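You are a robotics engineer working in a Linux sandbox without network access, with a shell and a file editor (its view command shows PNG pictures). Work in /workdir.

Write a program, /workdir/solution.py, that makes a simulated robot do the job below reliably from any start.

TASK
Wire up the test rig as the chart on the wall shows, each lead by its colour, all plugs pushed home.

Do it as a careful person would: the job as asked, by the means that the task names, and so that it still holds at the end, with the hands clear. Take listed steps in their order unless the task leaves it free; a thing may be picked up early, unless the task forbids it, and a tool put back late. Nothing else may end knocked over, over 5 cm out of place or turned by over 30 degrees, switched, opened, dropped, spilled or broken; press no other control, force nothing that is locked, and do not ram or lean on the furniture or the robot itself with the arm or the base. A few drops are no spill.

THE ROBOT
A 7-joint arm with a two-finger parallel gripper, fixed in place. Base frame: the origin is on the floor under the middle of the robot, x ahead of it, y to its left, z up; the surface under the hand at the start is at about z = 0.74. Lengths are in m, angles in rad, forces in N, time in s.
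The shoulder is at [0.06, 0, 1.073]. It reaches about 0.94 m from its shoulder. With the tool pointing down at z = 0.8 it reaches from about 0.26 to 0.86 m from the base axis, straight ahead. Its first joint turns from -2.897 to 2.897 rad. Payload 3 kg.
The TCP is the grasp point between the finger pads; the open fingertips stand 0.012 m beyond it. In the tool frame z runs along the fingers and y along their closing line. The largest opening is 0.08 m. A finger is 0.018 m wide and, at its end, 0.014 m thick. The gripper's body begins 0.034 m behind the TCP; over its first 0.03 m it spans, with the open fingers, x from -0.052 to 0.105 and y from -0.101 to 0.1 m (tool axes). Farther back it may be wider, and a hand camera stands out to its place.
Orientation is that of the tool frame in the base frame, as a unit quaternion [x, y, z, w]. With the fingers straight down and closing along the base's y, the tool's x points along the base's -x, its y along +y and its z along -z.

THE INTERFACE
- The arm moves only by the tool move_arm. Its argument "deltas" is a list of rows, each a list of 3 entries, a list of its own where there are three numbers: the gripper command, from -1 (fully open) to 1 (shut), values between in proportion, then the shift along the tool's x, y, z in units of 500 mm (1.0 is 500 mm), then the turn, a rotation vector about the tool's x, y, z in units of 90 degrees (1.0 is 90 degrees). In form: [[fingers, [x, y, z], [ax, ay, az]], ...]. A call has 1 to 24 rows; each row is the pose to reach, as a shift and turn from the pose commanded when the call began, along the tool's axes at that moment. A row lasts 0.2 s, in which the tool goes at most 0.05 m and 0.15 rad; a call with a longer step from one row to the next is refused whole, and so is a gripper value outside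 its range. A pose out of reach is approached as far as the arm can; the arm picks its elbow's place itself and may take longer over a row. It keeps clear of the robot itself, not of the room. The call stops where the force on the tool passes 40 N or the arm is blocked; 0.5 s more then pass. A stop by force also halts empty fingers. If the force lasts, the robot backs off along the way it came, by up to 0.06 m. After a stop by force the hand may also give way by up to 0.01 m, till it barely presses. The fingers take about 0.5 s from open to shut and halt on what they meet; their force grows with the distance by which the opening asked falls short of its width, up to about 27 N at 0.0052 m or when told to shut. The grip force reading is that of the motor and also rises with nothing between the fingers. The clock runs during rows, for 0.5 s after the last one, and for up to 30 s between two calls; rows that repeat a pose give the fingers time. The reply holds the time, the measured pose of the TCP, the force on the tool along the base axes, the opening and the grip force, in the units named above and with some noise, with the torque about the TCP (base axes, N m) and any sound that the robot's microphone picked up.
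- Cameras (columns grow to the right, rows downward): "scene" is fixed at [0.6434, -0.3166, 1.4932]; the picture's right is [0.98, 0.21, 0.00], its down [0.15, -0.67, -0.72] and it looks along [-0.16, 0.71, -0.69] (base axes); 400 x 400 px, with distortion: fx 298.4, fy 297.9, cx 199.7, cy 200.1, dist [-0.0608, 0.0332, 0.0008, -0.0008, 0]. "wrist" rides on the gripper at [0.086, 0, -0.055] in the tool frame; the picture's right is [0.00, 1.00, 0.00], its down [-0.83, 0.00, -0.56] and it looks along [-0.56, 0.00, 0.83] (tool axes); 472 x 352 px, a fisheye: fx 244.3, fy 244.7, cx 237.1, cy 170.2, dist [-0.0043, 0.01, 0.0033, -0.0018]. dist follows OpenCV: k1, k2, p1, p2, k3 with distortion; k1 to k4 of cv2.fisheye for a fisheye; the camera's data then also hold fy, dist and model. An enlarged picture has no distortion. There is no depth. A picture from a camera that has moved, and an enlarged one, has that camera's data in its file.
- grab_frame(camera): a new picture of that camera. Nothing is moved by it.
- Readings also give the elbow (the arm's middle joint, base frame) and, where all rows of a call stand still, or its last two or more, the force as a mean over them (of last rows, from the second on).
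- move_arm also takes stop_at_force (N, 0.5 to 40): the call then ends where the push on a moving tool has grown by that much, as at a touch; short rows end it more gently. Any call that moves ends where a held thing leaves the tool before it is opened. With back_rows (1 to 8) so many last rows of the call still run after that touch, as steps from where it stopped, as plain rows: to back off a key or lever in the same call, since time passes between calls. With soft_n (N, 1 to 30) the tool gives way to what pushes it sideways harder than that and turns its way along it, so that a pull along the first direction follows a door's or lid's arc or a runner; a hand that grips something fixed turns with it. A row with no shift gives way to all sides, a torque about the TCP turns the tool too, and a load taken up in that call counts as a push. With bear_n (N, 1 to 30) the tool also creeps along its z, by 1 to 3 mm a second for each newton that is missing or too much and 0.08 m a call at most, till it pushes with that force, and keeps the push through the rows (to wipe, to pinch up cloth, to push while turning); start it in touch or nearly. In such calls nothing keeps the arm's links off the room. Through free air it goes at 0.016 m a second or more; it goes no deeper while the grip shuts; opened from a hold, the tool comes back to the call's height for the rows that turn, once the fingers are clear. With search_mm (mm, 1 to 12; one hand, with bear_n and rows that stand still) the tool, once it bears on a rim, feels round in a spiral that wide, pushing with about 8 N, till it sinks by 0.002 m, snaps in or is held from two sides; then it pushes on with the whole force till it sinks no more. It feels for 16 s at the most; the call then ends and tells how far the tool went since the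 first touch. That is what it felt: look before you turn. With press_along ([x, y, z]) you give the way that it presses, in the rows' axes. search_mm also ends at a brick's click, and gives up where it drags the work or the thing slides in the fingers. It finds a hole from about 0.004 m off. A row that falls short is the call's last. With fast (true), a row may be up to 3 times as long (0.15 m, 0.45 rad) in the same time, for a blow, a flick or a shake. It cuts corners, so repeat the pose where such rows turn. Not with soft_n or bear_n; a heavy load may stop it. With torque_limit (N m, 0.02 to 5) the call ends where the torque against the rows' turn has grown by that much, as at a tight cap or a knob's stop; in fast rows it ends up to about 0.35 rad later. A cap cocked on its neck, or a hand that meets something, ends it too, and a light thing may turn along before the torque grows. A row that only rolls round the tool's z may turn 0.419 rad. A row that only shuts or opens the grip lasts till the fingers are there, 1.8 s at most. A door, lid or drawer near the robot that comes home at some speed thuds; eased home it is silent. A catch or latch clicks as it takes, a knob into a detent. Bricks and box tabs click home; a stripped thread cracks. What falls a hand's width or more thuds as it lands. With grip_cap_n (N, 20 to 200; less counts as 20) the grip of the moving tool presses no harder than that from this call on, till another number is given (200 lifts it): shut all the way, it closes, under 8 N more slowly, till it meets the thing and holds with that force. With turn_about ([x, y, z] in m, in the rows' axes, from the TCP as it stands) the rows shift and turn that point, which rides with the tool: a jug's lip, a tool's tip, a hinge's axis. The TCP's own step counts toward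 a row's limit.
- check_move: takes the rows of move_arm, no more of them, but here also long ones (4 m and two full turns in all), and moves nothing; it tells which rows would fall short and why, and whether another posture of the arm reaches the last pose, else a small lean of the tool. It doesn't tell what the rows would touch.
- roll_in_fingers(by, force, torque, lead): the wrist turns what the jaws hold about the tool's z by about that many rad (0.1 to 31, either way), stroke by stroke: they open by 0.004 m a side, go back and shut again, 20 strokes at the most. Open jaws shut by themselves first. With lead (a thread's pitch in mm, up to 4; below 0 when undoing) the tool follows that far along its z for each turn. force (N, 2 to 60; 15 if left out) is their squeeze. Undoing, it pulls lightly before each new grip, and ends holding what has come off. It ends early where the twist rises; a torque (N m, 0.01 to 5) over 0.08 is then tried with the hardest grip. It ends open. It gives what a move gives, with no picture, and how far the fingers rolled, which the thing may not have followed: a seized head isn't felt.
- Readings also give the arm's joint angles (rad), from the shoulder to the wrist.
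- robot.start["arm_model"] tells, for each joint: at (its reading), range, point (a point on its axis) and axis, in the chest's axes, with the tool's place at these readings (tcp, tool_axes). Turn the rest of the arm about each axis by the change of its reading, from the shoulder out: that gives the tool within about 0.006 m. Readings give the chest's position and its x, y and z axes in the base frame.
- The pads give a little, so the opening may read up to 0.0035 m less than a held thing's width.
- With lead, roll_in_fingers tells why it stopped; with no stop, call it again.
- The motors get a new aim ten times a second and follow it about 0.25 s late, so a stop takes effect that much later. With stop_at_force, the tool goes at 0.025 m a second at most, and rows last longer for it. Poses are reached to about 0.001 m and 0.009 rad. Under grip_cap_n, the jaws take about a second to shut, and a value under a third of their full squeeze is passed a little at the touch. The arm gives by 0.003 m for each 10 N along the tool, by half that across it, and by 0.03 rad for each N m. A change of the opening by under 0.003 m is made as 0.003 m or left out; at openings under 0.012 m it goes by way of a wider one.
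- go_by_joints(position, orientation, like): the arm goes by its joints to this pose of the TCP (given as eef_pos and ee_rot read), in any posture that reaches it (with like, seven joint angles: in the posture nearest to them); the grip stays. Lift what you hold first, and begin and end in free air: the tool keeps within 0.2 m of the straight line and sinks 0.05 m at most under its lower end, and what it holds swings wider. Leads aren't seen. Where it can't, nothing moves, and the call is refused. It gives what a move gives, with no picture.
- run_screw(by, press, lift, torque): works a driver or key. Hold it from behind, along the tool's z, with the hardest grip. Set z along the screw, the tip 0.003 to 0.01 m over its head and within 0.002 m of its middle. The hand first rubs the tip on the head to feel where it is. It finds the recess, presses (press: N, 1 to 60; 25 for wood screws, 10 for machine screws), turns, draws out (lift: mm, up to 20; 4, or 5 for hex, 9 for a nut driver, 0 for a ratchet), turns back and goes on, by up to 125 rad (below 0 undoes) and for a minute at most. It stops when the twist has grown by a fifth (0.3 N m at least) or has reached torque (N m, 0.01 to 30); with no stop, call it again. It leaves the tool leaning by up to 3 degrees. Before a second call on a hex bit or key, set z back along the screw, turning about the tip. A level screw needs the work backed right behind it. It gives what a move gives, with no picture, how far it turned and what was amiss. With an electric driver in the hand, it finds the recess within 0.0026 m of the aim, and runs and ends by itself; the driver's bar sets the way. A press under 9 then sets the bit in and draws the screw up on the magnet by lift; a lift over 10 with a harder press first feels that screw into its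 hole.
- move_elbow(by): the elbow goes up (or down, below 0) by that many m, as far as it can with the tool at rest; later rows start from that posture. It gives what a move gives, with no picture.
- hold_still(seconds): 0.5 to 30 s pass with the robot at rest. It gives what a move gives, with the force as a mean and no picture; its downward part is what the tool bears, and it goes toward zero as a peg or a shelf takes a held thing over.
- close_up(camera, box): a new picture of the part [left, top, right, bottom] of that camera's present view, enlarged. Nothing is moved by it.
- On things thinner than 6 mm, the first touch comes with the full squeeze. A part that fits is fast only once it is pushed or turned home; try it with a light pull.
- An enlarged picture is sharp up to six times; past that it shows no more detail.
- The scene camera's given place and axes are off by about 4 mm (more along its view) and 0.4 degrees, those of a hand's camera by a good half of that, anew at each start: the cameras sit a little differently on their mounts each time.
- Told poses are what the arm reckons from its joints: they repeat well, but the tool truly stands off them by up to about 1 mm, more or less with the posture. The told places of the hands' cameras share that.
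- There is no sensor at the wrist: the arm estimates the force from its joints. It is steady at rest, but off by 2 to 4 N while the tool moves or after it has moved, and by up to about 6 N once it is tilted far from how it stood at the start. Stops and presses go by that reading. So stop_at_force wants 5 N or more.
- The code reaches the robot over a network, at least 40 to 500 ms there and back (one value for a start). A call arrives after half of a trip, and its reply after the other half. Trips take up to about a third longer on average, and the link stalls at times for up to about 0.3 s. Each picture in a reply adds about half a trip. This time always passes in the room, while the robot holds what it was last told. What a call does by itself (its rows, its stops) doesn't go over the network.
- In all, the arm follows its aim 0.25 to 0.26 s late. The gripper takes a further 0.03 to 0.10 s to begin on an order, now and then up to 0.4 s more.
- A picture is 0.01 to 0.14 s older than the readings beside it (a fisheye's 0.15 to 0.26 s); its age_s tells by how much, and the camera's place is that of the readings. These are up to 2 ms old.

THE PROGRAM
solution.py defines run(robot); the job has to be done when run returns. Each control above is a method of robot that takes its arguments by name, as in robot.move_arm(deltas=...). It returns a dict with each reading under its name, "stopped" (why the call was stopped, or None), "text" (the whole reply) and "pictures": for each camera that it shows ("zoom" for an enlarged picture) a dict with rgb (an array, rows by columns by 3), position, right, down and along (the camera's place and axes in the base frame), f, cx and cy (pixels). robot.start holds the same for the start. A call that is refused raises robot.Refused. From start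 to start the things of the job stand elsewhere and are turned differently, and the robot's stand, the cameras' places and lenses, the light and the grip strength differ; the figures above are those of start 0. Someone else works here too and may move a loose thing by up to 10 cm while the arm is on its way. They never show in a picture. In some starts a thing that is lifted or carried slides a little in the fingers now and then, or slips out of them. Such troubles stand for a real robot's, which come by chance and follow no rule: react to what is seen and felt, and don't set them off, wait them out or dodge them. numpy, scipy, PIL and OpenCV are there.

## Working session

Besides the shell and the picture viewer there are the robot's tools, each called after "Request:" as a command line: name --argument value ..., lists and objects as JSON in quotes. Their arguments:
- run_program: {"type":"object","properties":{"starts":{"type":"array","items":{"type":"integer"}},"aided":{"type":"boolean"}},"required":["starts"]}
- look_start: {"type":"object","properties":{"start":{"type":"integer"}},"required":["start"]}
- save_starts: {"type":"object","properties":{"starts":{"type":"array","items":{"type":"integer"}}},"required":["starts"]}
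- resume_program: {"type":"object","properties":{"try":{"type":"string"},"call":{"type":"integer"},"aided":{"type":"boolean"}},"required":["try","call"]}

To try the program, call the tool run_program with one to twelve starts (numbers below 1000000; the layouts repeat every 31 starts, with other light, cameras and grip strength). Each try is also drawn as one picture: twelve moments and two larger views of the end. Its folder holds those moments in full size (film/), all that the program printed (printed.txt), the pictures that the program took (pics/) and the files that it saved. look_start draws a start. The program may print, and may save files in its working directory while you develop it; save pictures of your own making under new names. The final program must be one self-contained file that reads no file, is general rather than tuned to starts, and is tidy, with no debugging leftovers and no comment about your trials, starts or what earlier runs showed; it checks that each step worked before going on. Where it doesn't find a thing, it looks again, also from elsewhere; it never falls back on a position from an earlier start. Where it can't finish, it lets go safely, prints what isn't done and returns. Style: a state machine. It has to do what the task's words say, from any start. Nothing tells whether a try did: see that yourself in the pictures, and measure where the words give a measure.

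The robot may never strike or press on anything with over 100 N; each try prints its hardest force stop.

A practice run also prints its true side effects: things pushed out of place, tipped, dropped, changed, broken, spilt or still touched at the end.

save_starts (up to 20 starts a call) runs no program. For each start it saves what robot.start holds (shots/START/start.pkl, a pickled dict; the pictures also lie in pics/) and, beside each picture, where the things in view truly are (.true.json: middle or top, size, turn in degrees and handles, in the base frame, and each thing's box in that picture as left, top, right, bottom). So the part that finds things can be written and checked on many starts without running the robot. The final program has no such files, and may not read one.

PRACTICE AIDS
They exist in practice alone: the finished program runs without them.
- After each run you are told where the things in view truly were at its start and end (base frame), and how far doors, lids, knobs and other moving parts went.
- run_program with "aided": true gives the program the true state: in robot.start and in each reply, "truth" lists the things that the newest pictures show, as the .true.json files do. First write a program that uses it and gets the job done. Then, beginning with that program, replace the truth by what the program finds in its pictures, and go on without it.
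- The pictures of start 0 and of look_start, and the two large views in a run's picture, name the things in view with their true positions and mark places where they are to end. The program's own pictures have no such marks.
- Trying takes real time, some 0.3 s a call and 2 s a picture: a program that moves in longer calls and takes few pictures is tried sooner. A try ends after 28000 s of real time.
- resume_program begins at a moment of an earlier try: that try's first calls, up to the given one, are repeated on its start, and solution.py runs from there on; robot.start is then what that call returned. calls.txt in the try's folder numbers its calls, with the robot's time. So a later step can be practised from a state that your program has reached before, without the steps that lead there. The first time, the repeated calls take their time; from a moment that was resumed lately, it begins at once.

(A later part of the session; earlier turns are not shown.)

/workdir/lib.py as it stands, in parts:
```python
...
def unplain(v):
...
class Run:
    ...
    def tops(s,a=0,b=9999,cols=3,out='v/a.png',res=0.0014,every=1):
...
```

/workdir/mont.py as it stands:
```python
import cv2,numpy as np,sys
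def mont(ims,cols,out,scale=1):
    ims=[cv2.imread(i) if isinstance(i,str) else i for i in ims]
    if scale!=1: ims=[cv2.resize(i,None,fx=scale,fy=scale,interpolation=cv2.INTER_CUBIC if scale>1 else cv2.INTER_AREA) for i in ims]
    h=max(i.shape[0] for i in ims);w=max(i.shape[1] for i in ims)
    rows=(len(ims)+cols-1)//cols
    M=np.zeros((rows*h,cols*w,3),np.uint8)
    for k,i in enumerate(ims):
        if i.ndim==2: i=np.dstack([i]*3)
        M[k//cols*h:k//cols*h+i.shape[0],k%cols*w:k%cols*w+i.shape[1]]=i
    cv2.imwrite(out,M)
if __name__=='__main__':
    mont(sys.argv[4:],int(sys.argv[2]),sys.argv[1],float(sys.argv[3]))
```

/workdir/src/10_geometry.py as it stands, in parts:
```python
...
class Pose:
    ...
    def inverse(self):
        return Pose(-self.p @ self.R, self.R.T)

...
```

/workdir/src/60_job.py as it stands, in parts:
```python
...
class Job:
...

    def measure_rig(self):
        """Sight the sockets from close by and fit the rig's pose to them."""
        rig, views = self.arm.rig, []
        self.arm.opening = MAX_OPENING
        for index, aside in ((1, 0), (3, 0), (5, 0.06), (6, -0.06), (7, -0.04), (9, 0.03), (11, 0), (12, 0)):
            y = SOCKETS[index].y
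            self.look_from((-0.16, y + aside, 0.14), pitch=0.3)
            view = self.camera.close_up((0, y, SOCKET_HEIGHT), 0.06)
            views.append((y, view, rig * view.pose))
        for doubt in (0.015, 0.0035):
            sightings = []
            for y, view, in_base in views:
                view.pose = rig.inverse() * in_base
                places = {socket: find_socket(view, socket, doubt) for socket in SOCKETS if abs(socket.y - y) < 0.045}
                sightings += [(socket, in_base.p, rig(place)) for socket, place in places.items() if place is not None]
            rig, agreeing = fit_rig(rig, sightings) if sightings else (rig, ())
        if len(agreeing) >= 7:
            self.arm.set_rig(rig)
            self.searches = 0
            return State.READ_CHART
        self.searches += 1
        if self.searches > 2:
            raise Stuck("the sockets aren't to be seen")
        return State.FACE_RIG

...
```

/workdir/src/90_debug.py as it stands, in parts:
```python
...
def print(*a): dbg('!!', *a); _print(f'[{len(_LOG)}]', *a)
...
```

View /workdir/v/a.png

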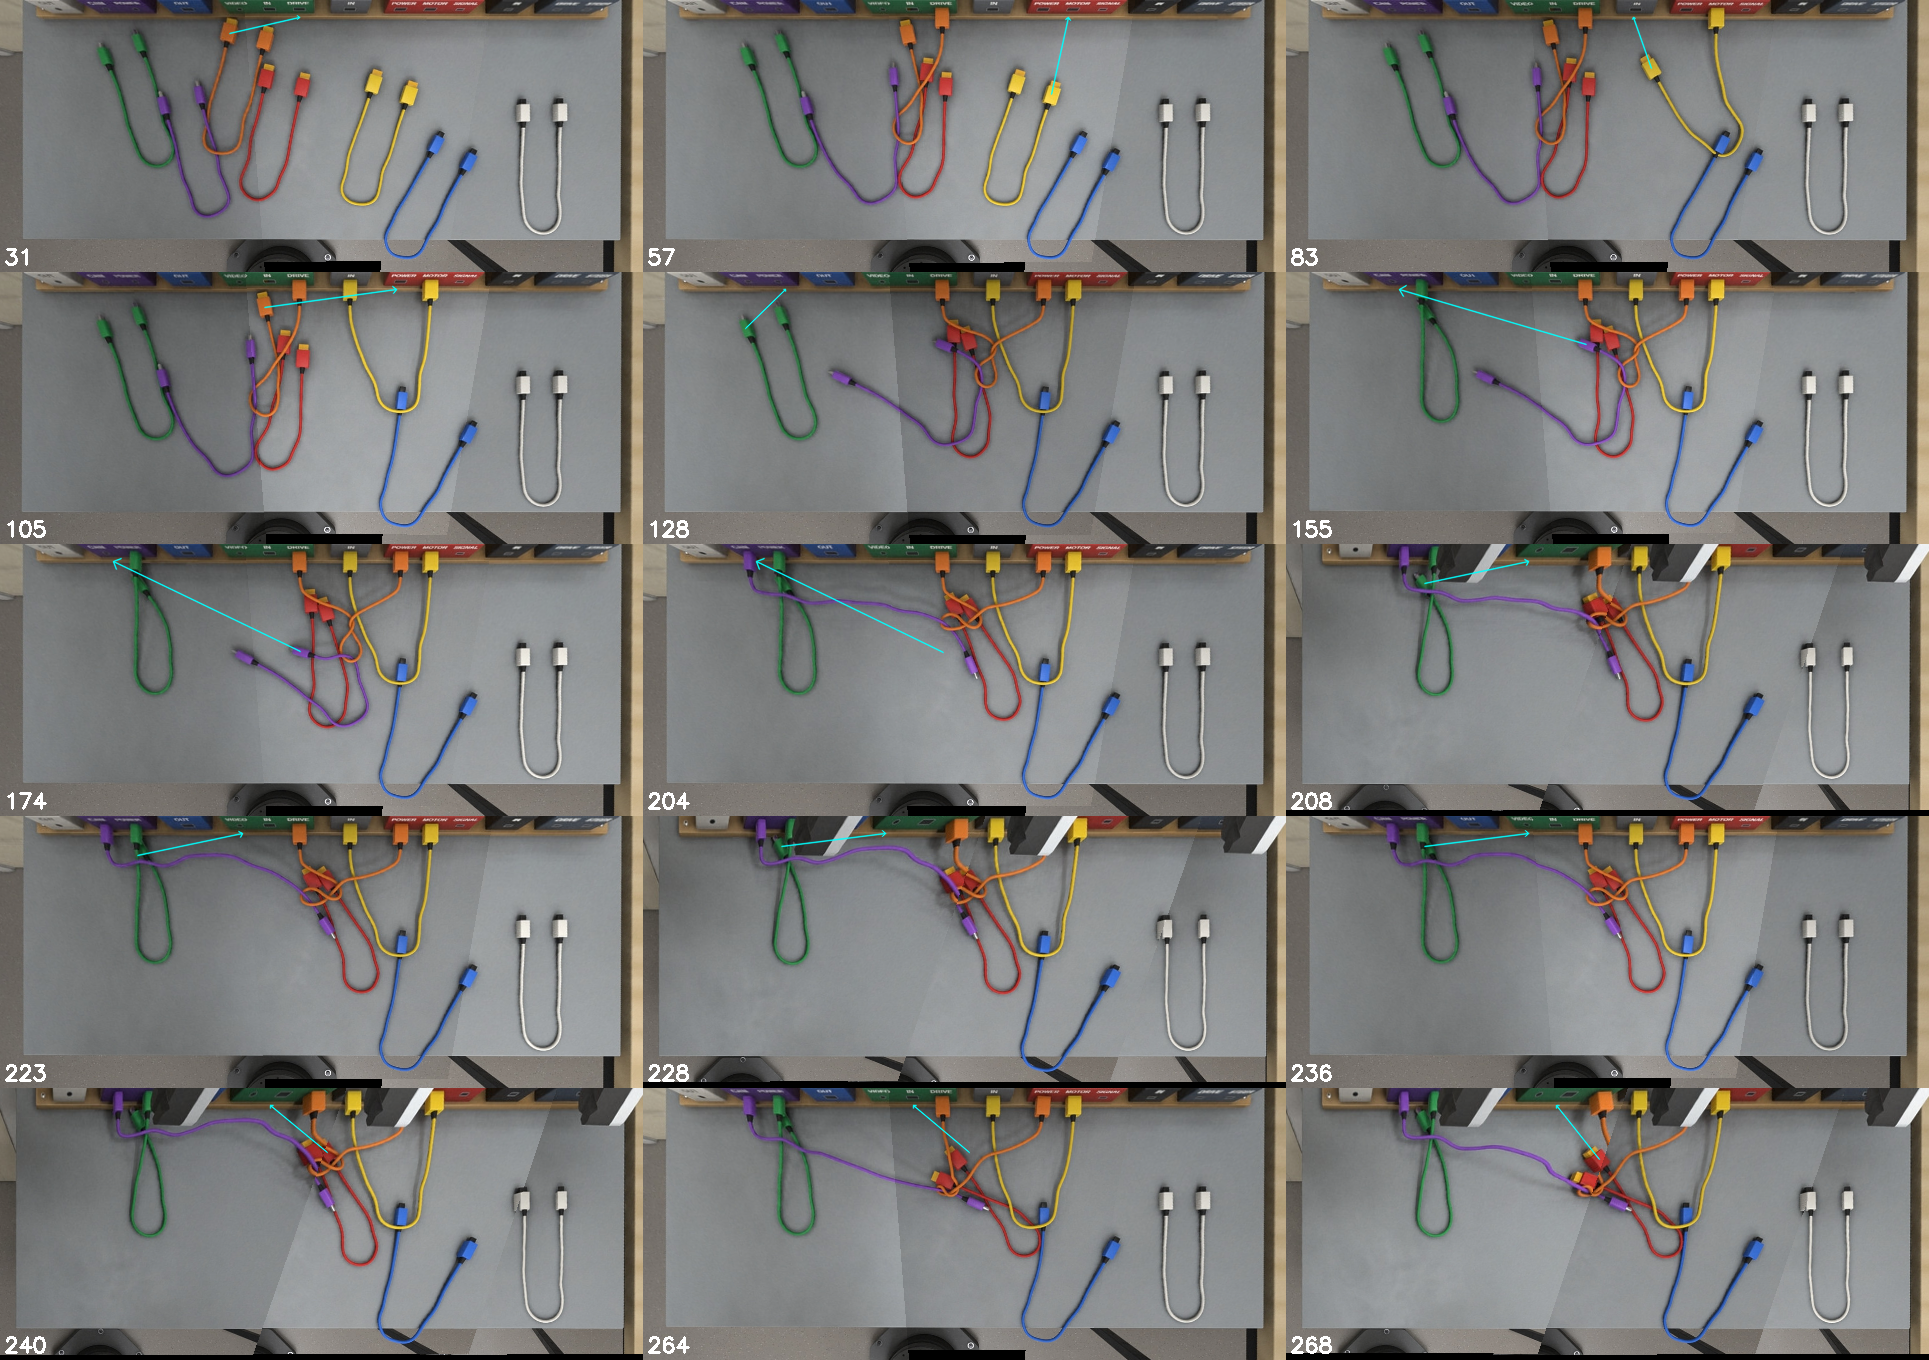

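Request:
run_program --starts '[3,4,5,6,7,8,9,10,11,12,13,15]'

```text
start 3: the program ran to its end; ended at 49 s after 39 calls; force stops 0; side effects: none; picture: runs/012_start3/film.png
truly, at the start (base frame, m): green lead middle [0.294, 0.45, 0.743]; green plug middle [0.384, 0.527, 0.745], turned -61.0 degrees; green plug middle [0.393, 0.46, 0.745], turned -60.0 degrees; purple lead middle [0.234, 0.427, 0.744]; purple plug middle [0.308, 0.505, 0.745], turned -57.0 degrees; purple plug middle [0.337, 0.461, 0.746], turned -59.0 degrees; orange lead middle [0.33, 0.306, 0.742]; orange plug middle [0.357, 0.409, 0.745], turned -29.0 degrees; orange plug middle [0.403, 0.384, 0.745], turned -29.0 degrees; red lead middle [0.422, 0.317, 0.742]; red plug middle [0.456, 0.416, 0.745], turned -31.0 degrees; red plug middle [0.501, 0.39, 0.745], turned -33.0 degrees; yellow lead middle [0.378, 0.173, 0.742]; yellow plug middle [0.437, 0.261, 0.745], turned -47.0 degrees; yellow plug middle [0.471, 0.224, 0.745], turned -47.0 degrees; blue lead middle [0.563, 0.091, 0.745]
truly, at the end (base frame, m): green lead middle [0.294, 0.45, 0.743]; green plug middle [0.384, 0.527, 0.745], turned -61.0 degrees; green plug middle [0.393, 0.46, 0.745], turned -60.0 degrees; purple lead middle [0.234, 0.427, 0.744]; purple plug middle [0.308, 0.505, 0.745], turned -57.0 degrees; purple plug middle [0.337, 0.461, 0.746], turned -59.0 degrees; orange lead middle [0.33, 0.306, 0.742]; orange plug middle [0.357, 0.409, 0.745], turned -29.0 degrees; orange plug middle [0.403, 0.384, 0.745], turned -29.0 degrees; red lead middle [0.422, 0.317, 0.742]; red plug middle [0.456, 0.416, 0.745], turned -31.0 degrees; red plug middle [0.501, 0.39, 0.745], turned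 -33.0 degrees; yellow lead middle [0.378, 0.173, 0.742]; yellow plug middle [0.437, 0.261, 0.745], turned -47.0 degrees; yellow plug middle [0.471, 0.224, 0.745], turned -47.0 degrees; blue lead middle [0.563, 0.091, 0.745]
t=48 real=48 cpu=6 calls=39

start 4: the program ran to its end; ended at 39 s after 39 calls; force stops 0; side effects: none; picture: runs/012_start4/film.png
truly, at the start (base frame, m): green lead middle [0.17, 0.736, 0.742]; green plug middle [0.267, 0.782, 0.745], turned -79.0 degrees; green plug middle [0.277, 0.731, 0.745], turned -79.0 degrees; purple lead middle [0.281, 0.52, 0.742]; purple plug middle [0.337, 0.611, 0.745], turned -46.0 degrees; purple plug middle [0.373, 0.574, 0.745], turned -46.0 degrees; orange lead middle [0.379, 0.417, 0.742]; orange plug middle [0.386, 0.523, 0.745], turned -18.0 degrees; orange plug middle [0.436, 0.507, 0.745], turned -18.0 degrees; red lead middle [0.426, 0.491, 0.747]; red plug middle [0.524, 0.52, 0.745], turned -82.0 degrees; red plug middle [0.531, 0.468, 0.745], turned -82.0 degrees; yellow lead middle [0.477, 0.32, 0.743]; yellow plug middle [0.546, 0.402, 0.745], turned -55.0 degrees; yellow plug middle [0.578, 0.356, 0.746], turned -55.0 degrees; blue lead middle [0.57, 0.327, 0.742]
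truly, at the end (base frame, m): green lead middle [0.17, 0.736, 0.742]; green plug middle [0.267, 0.782, 0.745], turned -79.0 degrees; green plug middle [0.277, 0.731, 0.745], turned -79.0 degrees; purple lead middle [0.281, 0.52, 0.742]; purple plug middle [0.337, 0.611, 0.745], turned -46.0 degrees; purple plug middle [0.373, 0.574, 0.745], turned -46.0 degrees; orange lead middle [0.379, 0.417, 0.742]; orange plug middle [0.386, 0.523, 0.745], turned -18.0 degrees; orange plug middle [0.436, 0.507, 0.745], turned -18.0 degrees; red lead middle [0.426, 0.491, 0.747]; red plug middle [0.524, 0.52, 0.745], turned -82.0 degrees; red plug middle [0.531, 0.468, 0.745], turned -82.0 degrees; yellow lead middle [0.477, 0.32, 0.743]; yellow plug middle [0.546, 0.402, 0.745], turned -55.0 degrees; yellow plug middle [0.578, 0.356, 0.746], turned -55.0 degrees; blue lead middle [0.57, 0.327, 0.742]
t=38 real=41 cpu=6 calls=39

start 5: the program ran to its end; ended at 44 s after 39 calls; force stops 0; side effects: none; picture: runs/012_start5/film.png
truly, at the start (base frame, m): green lead middle [0.25, 0.588, 0.742]; green plug middle [0.329, 0.661, 0.745], turned -62.0 degrees; green plug middle [0.354, 0.615, 0.745], turned -62.0 degrees; purple lead middle [0.385, 0.447, 0.742]; purple plug middle [0.429, 0.546, 0.745], turned -38.0 degrees; purple plug middle [0.47, 0.513, 0.745], turned -38.0 degrees; orange lead middle [0.507, 0.335, 0.743]; orange plug middle [0.574, 0.41, 0.745], turned -47.0 degrees; orange plug middle [0.609, 0.372, 0.745], turned -47.0 degrees; red lead middle [0.42, 0.311, 0.742]; red plug middle [0.479, 0.4, 0.745], turned -48.0 degrees; red plug middle [0.514, 0.361, 0.745], turned -48.0 degrees; yellow lead middle [0.512, 0.148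, 0.742]; yellow plug middle [0.565, 0.241, 0.745], turned -44.0 degrees; yellow plug middle [0.603, 0.204, 0.745], turned -44.0 degrees; blue lead middle [0.693, 0.073, 0.742]
truly, at the end (base frame, m): green lead middle [0.25, 0.588, 0.742]; green plug middle [0.329, 0.661, 0.745], turned -62.0 degrees; green plug middle [0.354, 0.615, 0.745], turned -62.0 degrees; purple lead middle [0.385, 0.447, 0.742]; purple plug middle [0.429, 0.546, 0.745], turned -38.0 degrees; purple plug middle [0.47, 0.513, 0.745], turned -38.0 degrees; orange lead middle [0.507, 0.335, 0.743]; orange plug middle [0.574, 0.41, 0.745], turned -47.0 degrees; orange plug middle [0.609, 0.372, 0.745], turned -47.0 degrees; red lead middle [0.42, 0.311, 0.742]; red plug middle [0.479, 0.4, 0.745], turned -48.0 degrees; red plug middle [0.514, 0.361, 0.745], turned -48.0 degrees; yellow lead middle [0.512, 0.148, 0.742]; yellow plug middle [0.565, 0.241, 0.745], turned -44.0 degrees; yellow plug middle [0.603, 0.204, 0.745], turned -44.0 degrees; blue lead middle [0.693, 0.073, 0.742]
t=44 real=46 cpu=6 calls=39

start 6: the program ran to its end; ended at 46 s after 39 calls; force stops 0; side effects: none; picture: runs/012_start6/film.png
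truly, at the start (base frame, m): green lead middle [0.287, 0.5, 0.742]; green plug middle [0.287, 0.607, 0.745], turned -14.0 degrees; green plug middle [0.338, 0.595, 0.745], turned -14.0 degrees; purple lead middle [0.356, 0.388, 0.742]; purple plug middle [0.343, 0.494, 0.745], turned -9.0 degrees; purple plug middle [0.394, 0.488, 0.745], turned -8.0 degrees; orange lead middle [0.36, 0.342, 0.745]; orange plug middle [0.435, 0.412, 0.746], turned -60.0 degrees; orange plug middle [0.452, 0.391, 0.746], turned -50.0 degrees; red lead middle [0.421, 0.304, 0.742]; red plug middle [0.497, 0.378, 0.745], turned -59.0 degrees; red plug middle [0.524, 0.334, 0.745], turned -60.0 degrees; yellow lead middle [0.538, 0.298, 0.746]; yellow plug middle [0.586, 0.391, 0.745], turned -40.0 degrees; yellow plug middle [0.625, 0.358, 0.745], turned -40.0 degrees; blue lead middle [0.502, 0.145, 0.742]
truly, at the end (base frame, m): green lead middle [0.287, 0.5, 0.742]; green plug middle [0.287, 0.607, 0.745], turned -14.0 degrees; purple lead middle [0.356, 0.388, 0.742]; purple plug middle [0.343, 0.494, 0.745], turned -9.0 degrees; purple plug middle [0.394, 0.488, 0.745], turned -8.0 degrees; orange lead middle [0.36, 0.342, 0.745]; orange plug middle [0.435, 0.412, 0.746], turned -60.0 degrees; orange plug middle [0.452, 0.391, 0.746], turned -50.0 degrees; red lead middle [0.421, 0.304, 0.742]; red plug middle [0.497, 0.378, 0.745], turned -59.0 degrees; red plug middle [0.524, 0.334, 0.745], turned -60.0 degrees; yellow lead middle [0.538, 0.298, 0.746]; yellow plug middle [0.586, 0.391, 0.745], turned -40.0 degrees; yellow plug middle [0.625, 0.358, 0.745], turned -40.0 degrees; blue lead middle [0.502, 0.145, 0.742]; blue plug middle [0.592, 0.201, 0.745], turned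 -72.0 degrees
t=45 real=46 cpu=6 calls=39

start 7: the program ran to its end; ended at 37 s after 39 calls; force stops 0; side effects: none; picture: runs/012_start7/film.png
truly, at the start (base frame, m): green lead middle [0.199, 0.393, 0.742]; green plug middle [0.27, 0.473, 0.745], turned -56.0 degrees; green plug middle [0.3, 0.43, 0.745], turned -56.0 degrees; purple lead middle [0.389, 0.418, 0.748]; purple plug middle [0.403, 0.523, 0.745], turned -22.0 degrees; purple plug middle [0.451, 0.504, 0.745], turned -22.0 degrees; orange lead middle [0.353, 0.376, 0.742]; orange plug middle [0.44, 0.437, 0.745], turned -69.0 degrees; orange plug middle [0.458, 0.388, 0.745], turned -69.0 degrees; red lead middle [0.482, 0.351, 0.742]; red plug middle [0.544, 0.437, 0.745], turned -49.0 degrees; red plug middle [0.578, 0.398, 0.745], turned -49.0 degrees; yellow lead middle [0.511, 0.156, 0.742]; yellow plug middle [0.556, 0.253, 0.745], turned -39.0 degrees; yellow plug middle [0.596, 0.22, 0.745], turned -39.0 degrees; blue lead middle [0.607, 0.178, 0.742]
truly, at the end (base frame, m): green lead middle [0.199, 0.393, 0.742]; green plug middle [0.27, 0.473, 0.745], turned -56.0 degrees; green plug middle [0.3, 0.43, 0.745], turned -56.0 degrees; purple lead middle [0.389, 0.418, 0.748]; purple plug middle [0.403, 0.523, 0.745], turned -22.0 degrees; purple plug middle [0.451, 0.504, 0.745], turned -22.0 degrees; orange lead middle [0.353, 0.376, 0.742]; orange plug middle [0.44, 0.437, 0.745], turned -69.0 degrees; orange plug middle [0.458, 0.388, 0.745], turned -69.0 degrees; red lead middle [0.482, 0.351, 0.742]; red plug middle [0.544, 0.437, 0.745], turned -49.0 degrees; red plug middle [0.578, 0.398, 0.745], turned -49.0 degrees; yellow lead middle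 [0.511, 0.156, 0.742]; yellow plug middle [0.556, 0.253, 0.745], turned -39.0 degrees; yellow plug middle [0.596, 0.22, 0.745], turned -39.0 degrees; blue lead middle [0.607, 0.178, 0.742]
t=37 real=43 cpu=6 calls=39

start 8: the program ran to its end; ended at 39 s after 39 calls; force stops 0; side effects: none; picture: runs/012_start8/film.png
truly, at the start (base frame, m): green lead middle [0.111, 0.646, 0.742]; green plug middle [0.19, 0.719, 0.745], turned -62.0 degrees; green plug middle [0.215, 0.673, 0.745], turned -62.0 degrees; purple lead middle [0.293, 0.538, 0.742]; purple plug middle [0.344, 0.633, 0.745], turned -42.0 degrees; purple plug middle [0.382, 0.598, 0.745], turned -42.0 degrees; orange lead middle [0.395, 0.429, 0.744]; orange plug middle [0.408, 0.534, 0.745], turned -21.0 degrees; orange plug middle [0.456, 0.516, 0.745], turned -21.0 degrees; red lead middle [0.272, 0.393, 0.742]; red plug middle [0.35, 0.466, 0.745], turned -60.0 degrees; red plug middle [0.375, 0.421, 0.745], turned -60.0 degrees; yellow lead middle [0.527, 0.244, 0.746]; yellow plug middle [0.485, 0.339, 0.746], turned 1.0 degrees; yellow plug middle [0.57, 0.353, 0.746], turned -12.0 degrees; blue lead middle [0.549, 0.247, 0.742]
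truly, at the end (base frame, m): green lead middle [0.111, 0.646, 0.742]; green plug middle [0.19, 0.719, 0.745], turned -62.0 degrees; green plug middle [0.215, 0.673, 0.745], turned -62.0 degrees; purple lead middle [0.293, 0.538, 0.742]; purple plug middle [0.344, 0.633, 0.745], turned -42.0 degrees; purple plug middle [0.382, 0.598, 0.745], turned -42.0 degrees; orange lead middle [0.395, 0.429, 0.744]; orange plug middle [0.408, 0.534, 0.745], turned -21.0 degrees; orange plug middle [0.456, 0.516, 0.745], turned -21.0 degrees; red lead middle [0.272, 0.393, 0.742]; red plug middle [0.35, 0.466, 0.745], turned -60.0 degrees; red plug middle [0.375, 0.421, 0.745], turned -60.0 degrees; yellow lead middle [0.527, 0.244, 0.746]; yellow plug middle [0.485, 0.339, 0.746], turned 1.0 degrees; yellow plug middle [0.57, 0.353, 0.746], turned -12.0 degrees; blue lead middle [0.549, 0.247, 0.742]
t=39 real=42 cpu=6 calls=39

start 9: the program ran to its end; ended at 36 s after 39 calls; force stops 0; side effects: none; picture: runs/012_start9/film.png
truly, at the start (base frame, m): green lead middle [0.133, 0.623, 0.742]; green plug middle [0.195, 0.711, 0.745], turned -49.0 degrees; green plug middle [0.229, 0.671, 0.745], turned -49.0 degrees; purple lead middle [0.21, 0.48, 0.742]; purple plug middle [0.273, 0.567, 0.745], turned -51.0 degrees; purple plug middle [0.306, 0.527, 0.745], turned -51.0 degrees; orange lead middle [0.289, 0.469, 0.742]; orange plug middle [0.372, 0.54, 0.745], turned -74.0 degrees; orange plug middle [0.387, 0.49, 0.745], turned -74.0 degrees; red lead middle [0.413, 0.352, 0.742]; red plug middle [0.427, 0.458, 0.745], turned -21.0 degrees; red plug middle [0.475, 0.439, 0.745], turned -21.0 degrees; yellow lead middle [0.429, 0.256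, 0.744]; yellow plug middle [0.461, 0.355, 0.745], turned -35.0 degrees; yellow plug middle [0.515, 0.328, 0.748], turned -39.0 degrees; blue lead middle [0.502, 0.303, 0.742]
truly, at the end (base frame, m): green lead middle [0.133, 0.623, 0.742]; green plug middle [0.195, 0.711, 0.745], turned -49.0 degrees; green plug middle [0.229, 0.671, 0.745], turned -49.0 degrees; purple lead middle [0.21, 0.48, 0.742]; purple plug middle [0.273, 0.567, 0.745], turned -51.0 degrees; purple plug middle [0.306, 0.527, 0.745], turned -51.0 degrees; orange lead middle [0.289, 0.469, 0.742]; orange plug middle [0.372, 0.54, 0.745], turned -74.0 degrees; orange plug middle [0.387, 0.49, 0.745], turned -74.0 degrees; red lead middle [0.413, 0.352, 0.742]; red plug middle [0.427, 0.458, 0.745], turned -21.0 degrees; red plug middle [0.475, 0.439, 0.745], turned -21.0 degrees; yellow lead middle [0.429, 0.256, 0.744]; yellow plug middle [0.461, 0.355, 0.745], turned -35.0 degrees; yellow plug middle [0.515, 0.328, 0.748], turned -39.0 degrees; blue lead middle [0.502, 0.303, 0.742]
t=36 real=41 cpu=6 calls=39

start 10: the program ran to its end; ended at 37 s after 39 calls; force stops 0; side effects: none; picture: runs/012_start10/film.png
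truly, at the start (base frame, m): green lead middle [0.242, 0.435, 0.742]; green plug middle [0.257, 0.541, 0.745], turned -22.0 degrees; green plug middle [0.305, 0.522, 0.745], turned -22.0 degrees; purple lead middle [0.403, 0.456, 0.743]; purple plug middle [0.4, 0.563, 0.745], turned -12.0 degrees; purple plug middle [0.45, 0.552, 0.745], turned -11.0 degrees; orange lead middle [0.388, 0.389, 0.744]; orange plug middle [0.42, 0.493, 0.746], turned -31.0 degrees; orange plug middle [0.469, 0.457, 0.745], turned -35.0 degrees; red lead middle [0.487, 0.417, 0.742]; red plug middle [0.534, 0.512, 0.745], turned -40.0 degrees; red plug middle [0.574, 0.478, 0.745], turned -40.0 degrees; yellow lead middle [0.598, 0.286, 0.742]; yellow plug middle [0.651, 0.368, 0.745], turned -32.0 degrees; yellow plug middle [0.695, 0.34, 0.745], turned -32.0 degrees; blue lead middle [0.599, 0.216, 0.742]
truly, at the end (base frame, m): green lead middle [0.242, 0.435, 0.742]; green plug middle [0.257, 0.541, 0.745], turned -22.0 degrees; green plug middle [0.305, 0.522, 0.745], turned -22.0 degrees; purple lead middle [0.403, 0.456, 0.743]; purple plug middle [0.4, 0.563, 0.745], turned -12.0 degrees; purple plug middle [0.45, 0.552, 0.745], turned -11.0 degrees; orange lead middle [0.388, 0.389, 0.744]; orange plug middle [0.42, 0.493, 0.746], turned -31.0 degrees; orange plug middle [0.469, 0.457, 0.745], turned -35.0 degrees; red lead middle [0.487, 0.417, 0.742]; red plug middle [0.534, 0.512, 0.745], turned -40.0 degrees; red plug middle [0.574, 0.478, 0.745], turned -40.0 degrees; yellow lead middle [0.598, 0.286, 0.742]; yellow plug middle [0.651, 0.368, 0.745], turned -32.0 degrees; yellow plug middle [0.695, 0.34, 0.745], turned -32.0 degrees; blue lead middle [0.599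, 0.216, 0.742]
t=37 real=42 cpu=7 calls=39

start 11: the program ran to its end; ended at 45 s after 39 calls; force stops 0; side effects: none; picture: runs/012_start11/film.png
truly, at the start (base frame, m): green lead middle [0.181, 0.545, 0.742]; green plug middle [0.182, 0.653, 0.745], turned -15.0 degrees; green plug middle [0.232, 0.64, 0.745], turned -15.0 degrees; purple lead middle [0.348, 0.545, 0.744]; purple plug middle [0.419, 0.599, 0.745], turned -46.0 degrees; purple plug middle [0.457, 0.562, 0.745], turned -46.0 degrees; orange lead middle [0.332, 0.468, 0.742]; orange plug middle [0.385, 0.56, 0.745], turned -45.0 degrees; orange plug middle [0.422, 0.524, 0.745], turned -45.0 degrees; red lead middle [0.468, 0.413, 0.742]; red plug middle [0.494, 0.516, 0.745], turned -28.0 degrees; red plug middle [0.54, 0.491, 0.745], turned -28.0 degrees; yellow lead middle [0.565, 0.343, 0.743]; yellow plug middle [0.563, 0.441, 0.745], turned -13.0 degrees; yellow plug middle [0.613, 0.429, 0.745], turned -13.0 degrees; blue lead middle [0.481, 0.244, 0.742]
truly, at the end (base frame, m): green lead middle [0.181, 0.545, 0.742]; green plug middle [0.182, 0.653, 0.745], turned -15.0 degrees; green plug middle [0.232, 0.64, 0.745], turned -15.0 degrees; purple lead middle [0.348, 0.545, 0.744]; purple plug middle [0.419, 0.599, 0.745], turned -46.0 degrees; purple plug middle [0.457, 0.562, 0.745], turned -46.0 degrees; orange lead middle [0.332, 0.468, 0.742]; orange plug middle [0.385, 0.56, 0.745], turned -45.0 degrees; orange plug middle [0.422, 0.524, 0.745], turned -45.0 degrees; red lead middle [0.468, 0.413, 0.742]; red plug middle [0.494, 0.516, 0.745], turned -28.0 degrees; red plug middle [0.54, 0.491, 0.745], turned -28.0 degrees; yellow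 lead middle [0.565, 0.343, 0.743]; yellow plug middle [0.563, 0.441, 0.745], turned -13.0 degrees; yellow plug middle [0.613, 0.429, 0.745], turned -13.0 degrees; blue lead middle [0.481, 0.244, 0.742]
t=44 real=47 cpu=7 calls=39

start 12: the program ran to its end; ended at 38 s after 39 calls; force stops 0; side effects: none; picture: runs/012_start12/film.png
truly, at the start (base frame, m): green lead middle [0.226, 0.615, 0.742]; green plug middle [0.213, 0.722, 0.745], turned -7.0 degrees; green plug middle [0.265, 0.715, 0.745], turned -7.0 degrees; purple lead middle [0.25, 0.486, 0.742]; purple plug middle [0.291, 0.585, 0.745], turned -37.0 degrees; purple plug middle [0.333, 0.554, 0.745], turned -37.0 degrees; orange lead middle [0.325, 0.428, 0.742]; orange plug middle [0.376, 0.521, 0.745], turned -43.0 degrees; orange plug middle [0.414, 0.485, 0.745], turned -43.0 degrees; red lead middle [0.432, 0.456, 0.742]; red plug middle [0.497, 0.544, 0.745], turned -59.0 degrees; red plug middle [0.523, 0.5, 0.745], turned -59.0 degrees; yellow lead middle [0.456, 0.307, 0.742]; yellow plug middle [0.502, 0.403, 0.745], turned -40.0 degrees; yellow plug middle [0.542, 0.37, 0.745], turned -40.0 degrees; blue lead middle [0.547, 0.349, 0.742]
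truly, at the end (base frame, m): green lead middle [0.226, 0.615, 0.742]; green plug middle [0.213, 0.722, 0.745], turned -7.0 degrees; green plug middle [0.265, 0.715, 0.745], turned -7.0 degrees; purple lead middle [0.25, 0.486, 0.742]; purple plug middle [0.291, 0.585, 0.745], turned -37.0 degrees; purple plug middle [0.333, 0.554, 0.745], turned -37.0 degrees; orange lead middle [0.325, 0.428, 0.742]; orange plug middle [0.376, 0.521, 0.745], turned -43.0 degrees; orange plug middle [0.414, 0.485, 0.745], turned -43.0 degrees; red lead middle [0.432, 0.456, 0.742]; red plug middle [0.497, 0.544, 0.745], turned -59.0 degrees; red plug middle [0.523, 0.5, 0.745], turned -59.0 degrees; yellow lead middle [0.456, 0.307, 0.742]; yellow plug middle [0.502, 0.403, 0.745], turned -40.0 degrees; yellow plug middle [0.542, 0.37, 0.745], turned -40.0 degrees; blue lead middle [0.547, 0.349, 0.742]
t=38 real=42 cpu=6 calls=39

start 13: the program ran to its end; ended at 40 s after 39 calls; force stops 0; side effects: none; picture: runs/012_start13/film.png
truly, at the start (base frame, m): green lead middle [0.218, 0.61, 0.742]; green plug middle [0.277, 0.699, 0.745], turned -48.0 degrees; green plug middle [0.312, 0.661, 0.745], turned -48.0 degrees; purple lead middle [0.27, 0.457, 0.742]; purple plug middle [0.276, 0.561, 0.745], turned -11.0 degrees; purple plug middle [0.327, 0.551, 0.745], turned -11.0 degrees; orange lead middle [0.299, 0.376, 0.743]; orange plug middle [0.326, 0.48, 0.745], turned -29.0 degrees; orange plug middle [0.371, 0.454, 0.746], turned -29.0 degrees; red lead middle [0.361, 0.448, 0.742]; red plug middle [0.419, 0.538, 0.745], turned -47.0 degrees; red plug middle [0.454, 0.5, 0.745], turned -47.0 degrees; yellow lead middle [0.518, 0.316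, 0.745]; yellow plug middle [0.542, 0.419, 0.745], turned -27.0 degrees; yellow plug middle [0.588, 0.395, 0.745], turned -27.0 degrees; blue lead middle [0.424, 0.283, 0.742]
truly, at the end (base frame, m): green lead middle [0.218, 0.61, 0.742]; green plug middle [0.277, 0.699, 0.745], turned -48.0 degrees; green plug middle [0.312, 0.661, 0.745], turned -48.0 degrees; purple lead middle [0.27, 0.457, 0.742]; purple plug middle [0.276, 0.561, 0.745], turned -11.0 degrees; purple plug middle [0.327, 0.551, 0.745], turned -11.0 degrees; orange lead middle [0.299, 0.376, 0.743]; orange plug middle [0.326, 0.48, 0.745], turned -29.0 degrees; orange plug middle [0.371, 0.454, 0.746], turned -29.0 degrees; red lead middle [0.361, 0.448, 0.742]; red plug middle [0.419, 0.538, 0.745], turned -47.0 degrees; red plug middle [0.454, 0.5, 0.745], turned -47.0 degrees; yellow lead middle [0.518, 0.316, 0.745]; yellow plug middle [0.542, 0.419, 0.745], turned -27.0 degrees; yellow plug middle [0.588, 0.395, 0.745], turned -27.0 degrees; blue lead middle [0.424, 0.283, 0.742]
t=40 real=45 cpu=6 calls=39

start 15: the program ran to its end; ended at 50 s after 39 calls; force stops 0; side effects: none; picture: runs/012_start15/film.png
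truly, at the start (base frame, m): green lead middle [0.055, 0.528, 0.742]; green plug middle [0.123, 0.612, 0.745], turned -53.0 degrees; green plug middle [0.154, 0.57, 0.745], turned -53.0 degrees; purple lead middle [0.206, 0.538, 0.742]; purple plug middle [0.268, 0.625, 0.745], turned -50.0 degrees; purple plug middle [0.302, 0.585, 0.745], turned -50.0 degrees; orange lead middle [0.265, 0.438, 0.744]; orange plug middle [0.309, 0.535, 0.745], turned -38.0 degrees; orange plug middle [0.348, 0.505, 0.746], turned -37.0 degrees; red lead middle [0.281, 0.419, 0.744]; red plug middle [0.376, 0.467, 0.745], turned -77.0 degrees; red plug middle [0.387, 0.416, 0.745], turned -75.0 degrees; yellow lead middle [0.444, 0.381, 0.743]; yellow plug middle [0.457, 0.49, 0.745], turned -38.0 degrees; yellow plug middle [0.498, 0.458, 0.745], turned -38.0 degrees; blue lead middle [0.437, 0.272, 0.742]
truly, at the end (base frame, m): green lead middle [0.055, 0.528, 0.742]; green plug middle [0.123, 0.612, 0.745], turned -53.0 degrees; green plug middle [0.154, 0.57, 0.745], turned -53.0 degrees; purple lead middle [0.206, 0.538, 0.742]; purple plug middle [0.268, 0.625, 0.745], turned -50.0 degrees; purple plug middle [0.302, 0.585, 0.745], turned -50.0 degrees; orange lead middle [0.265, 0.438, 0.744]; orange plug middle [0.309, 0.535, 0.745], turned -38.0 degrees; orange plug middle [0.348, 0.505, 0.746], turned -37.0 degrees; red lead middle [0.281, 0.419, 0.744]; red plug middle [0.376, 0.467, 0.745], turned -77.0 degrees; red plug middle [0.387, 0.416, 0.745], turned -75.0 degrees; yellow lead middle [0.444, 0.381, 0.743]; yellow plug middle [0.457, 0.49, 0.745], turned -38.0 degrees; yellow plug middle [0.498, 0.458, 0.745], turned -38.0 degrees; blue lead middle [0.437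, 0.272, 0.742]
t=50 real=45 cpu=6 calls=39
```

```bash
cd /workdir; python3 - <<'EOF'
from lib import *
ims=[]
for s in (3,4,5,6,7,8,9,10,11,12,13,15):
    r=Run(f'012_start{s}'); r.tops(cols=1,out='v/t.png'); im=cv2.imread('v/t.png'); cv2.putText(im,f'S{s}',(560,262),0,.7,(0,255,255),2); ims.append(im)
    R={x[1]:unplain(x[3]) for x in r.states}; d=R['survey'].inverse()*R['measure_rig']; print(s,d.p[:2]*1000,round(np.degrees(d.yaw),1),round(np.degrees(R['survey'].yaw),2),R['survey'].p[2].round(4),end=' | ')
mont(ims,3,'v/a.png')
EOF
```

```text
Traceback (most recent call last):
  File "<stdin>", line 4, in <module>
  File "/workdir/lib.py", line 79, in tops
    mont(ims[::every],cols,out)
    ~~~~^^^^^^^^^^^^^^^^^^^^^^^
  File "/workdir/mont.py", line 5, in mont
    h=max(i.shape[0] for i in ims);w=max(i.shape[1] for i in ims)
ValueError: max() iterable argument is empty
```

View /workdir/v/a.png

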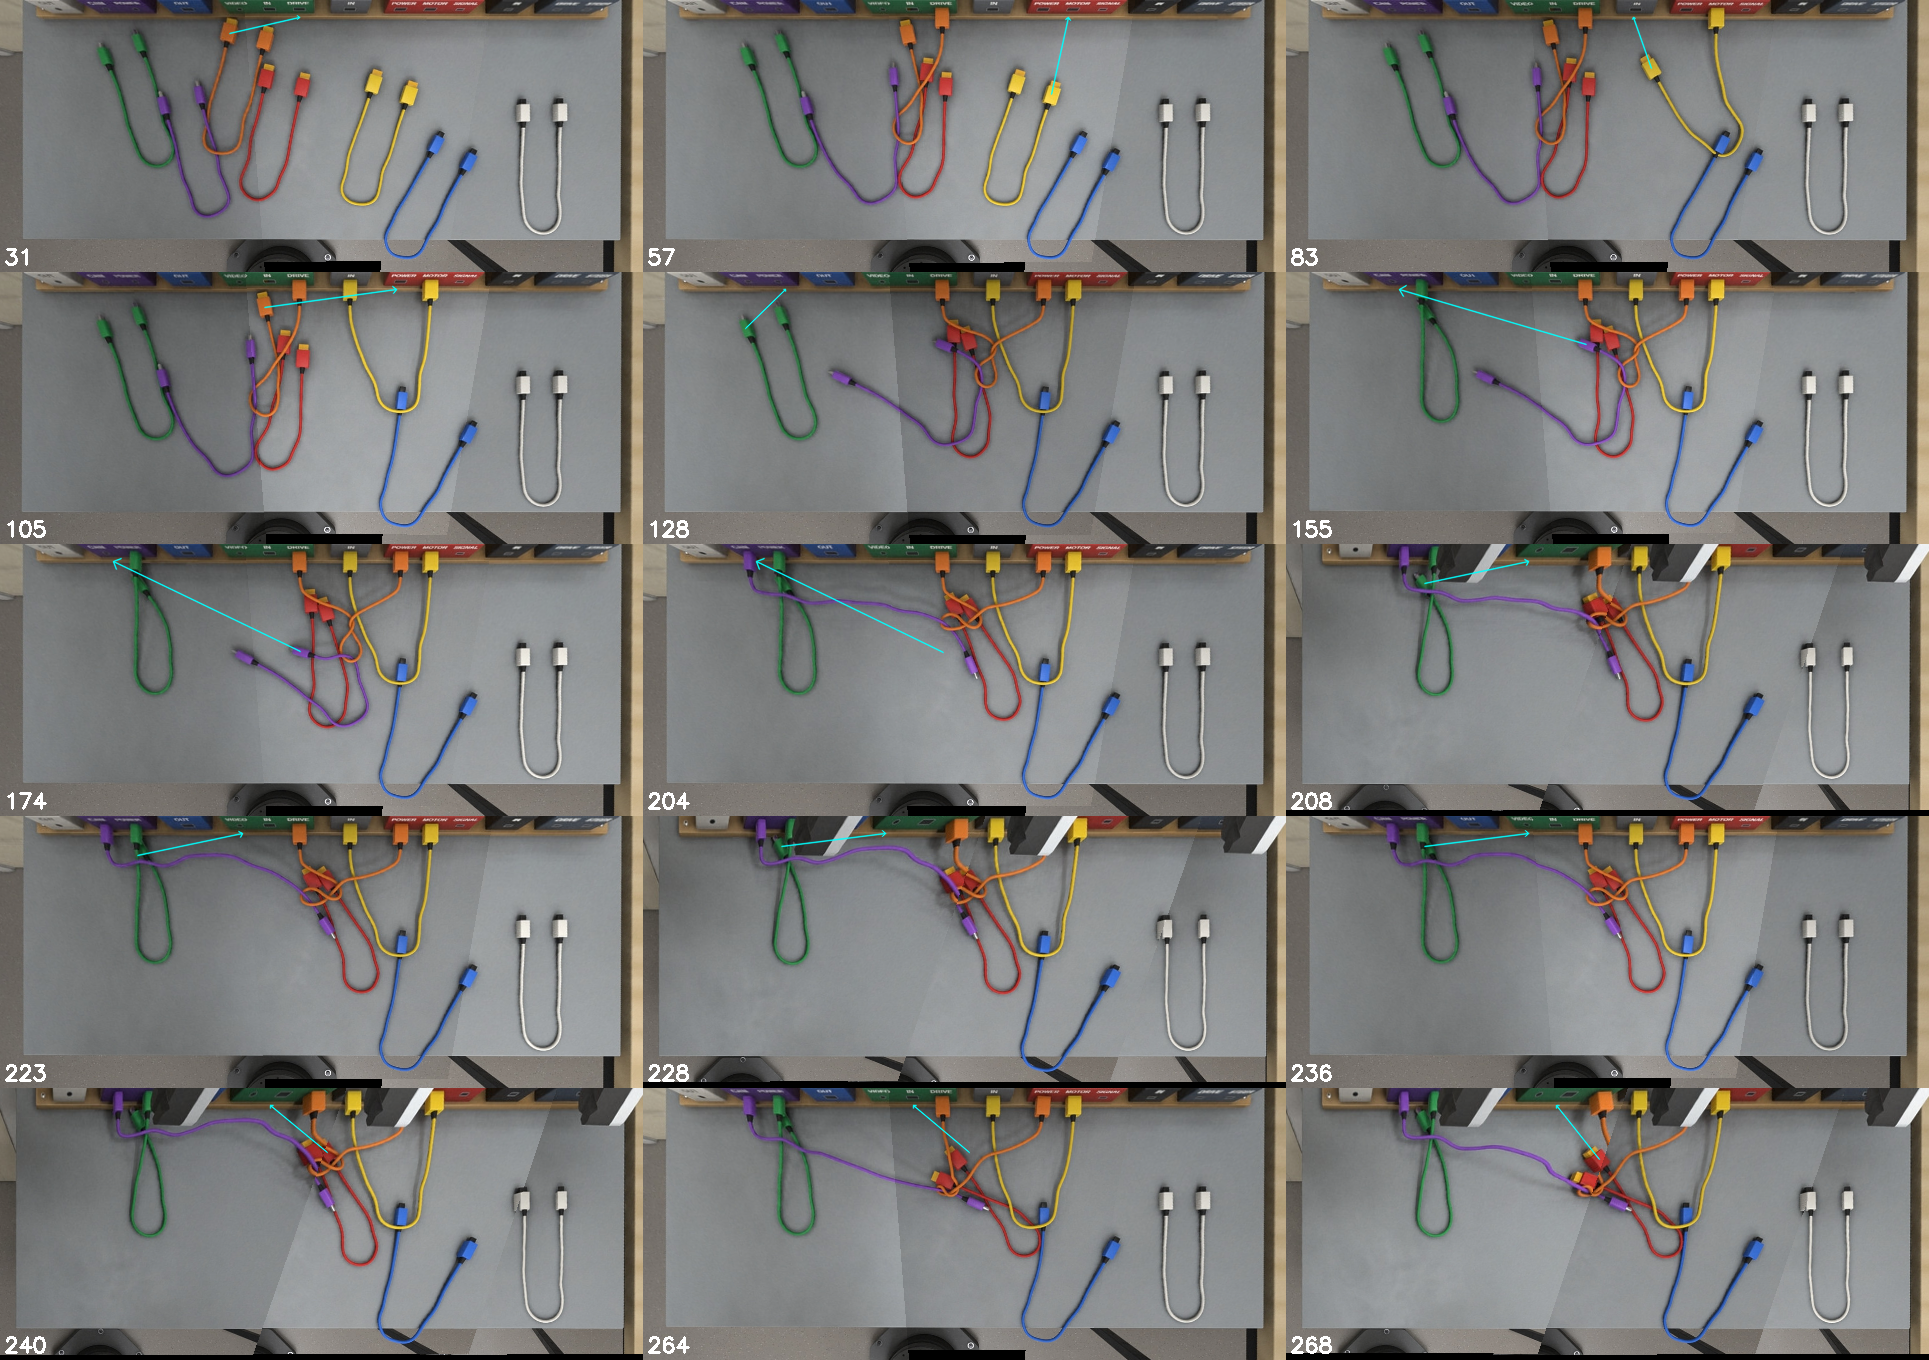

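```bash
cd /workdir && rm v/a.png; sed -i 's/s.log=\[x for f in sorted(glob.glob(d+.\/log\*.pkl.)) for x in pickle.load(open(f,.rb.))\]; s.i=0/&; s.states.append((len(s.log),"end",*s.states[-1][2:]))/' lib.py; python3 - <<'EOF'
from lib import *
ims=[]
for s in (3,4,5,6,7,8,9,10,11,12,13,15):
    r=Run(f'012_start{s}'); r.tops(cols=1,out='v/t.png'); im=cv2.imread('v/t.png'); cv2.putText(im,f'S{s}',(560,262),0,.7,(0,255,255),2); ims.append(im)
    R={x[1]:unplain(x[3]) for x in r.states}; d=R['survey'].inverse()*R['measure_rig']; print(s,(d.p[:2]*1000).round(),round(np.degrees(d.yaw),1),round(np.degrees(R['survey'].yaw),2),R['survey'].p[2].round(4),end=' | ')
mont(ims,3,'v/a.png')
EOF
```

```text
3 [-0.  1.] -0.6 44.97 0.7394 | 4 [-1.  0.] -0.7 44.96 0.739 | 5 [1. 1.] -0.5 44.97 0.7393 | 6 [3. 1.] 0.0 44.96 0.7398 | 7 [1. 1.] -0.2 44.96 0.7406 | 8 [1. 1.] -0.8 45.08 0.74 | 9 [0. 2.] -0.4 44.92 0.74 | 10 [1. 3.] -0.7 45.0 0.7394 | 11 [-1. -1.] -0.7 45.03 0.7394 | 12 [-1.  2.] -0.2 44.97 0.739 | 13 [2. 2.] -0.2 45.05 0.7401 | 15 [-1.  2.] -0.7 44.91 0.7394 | 
```

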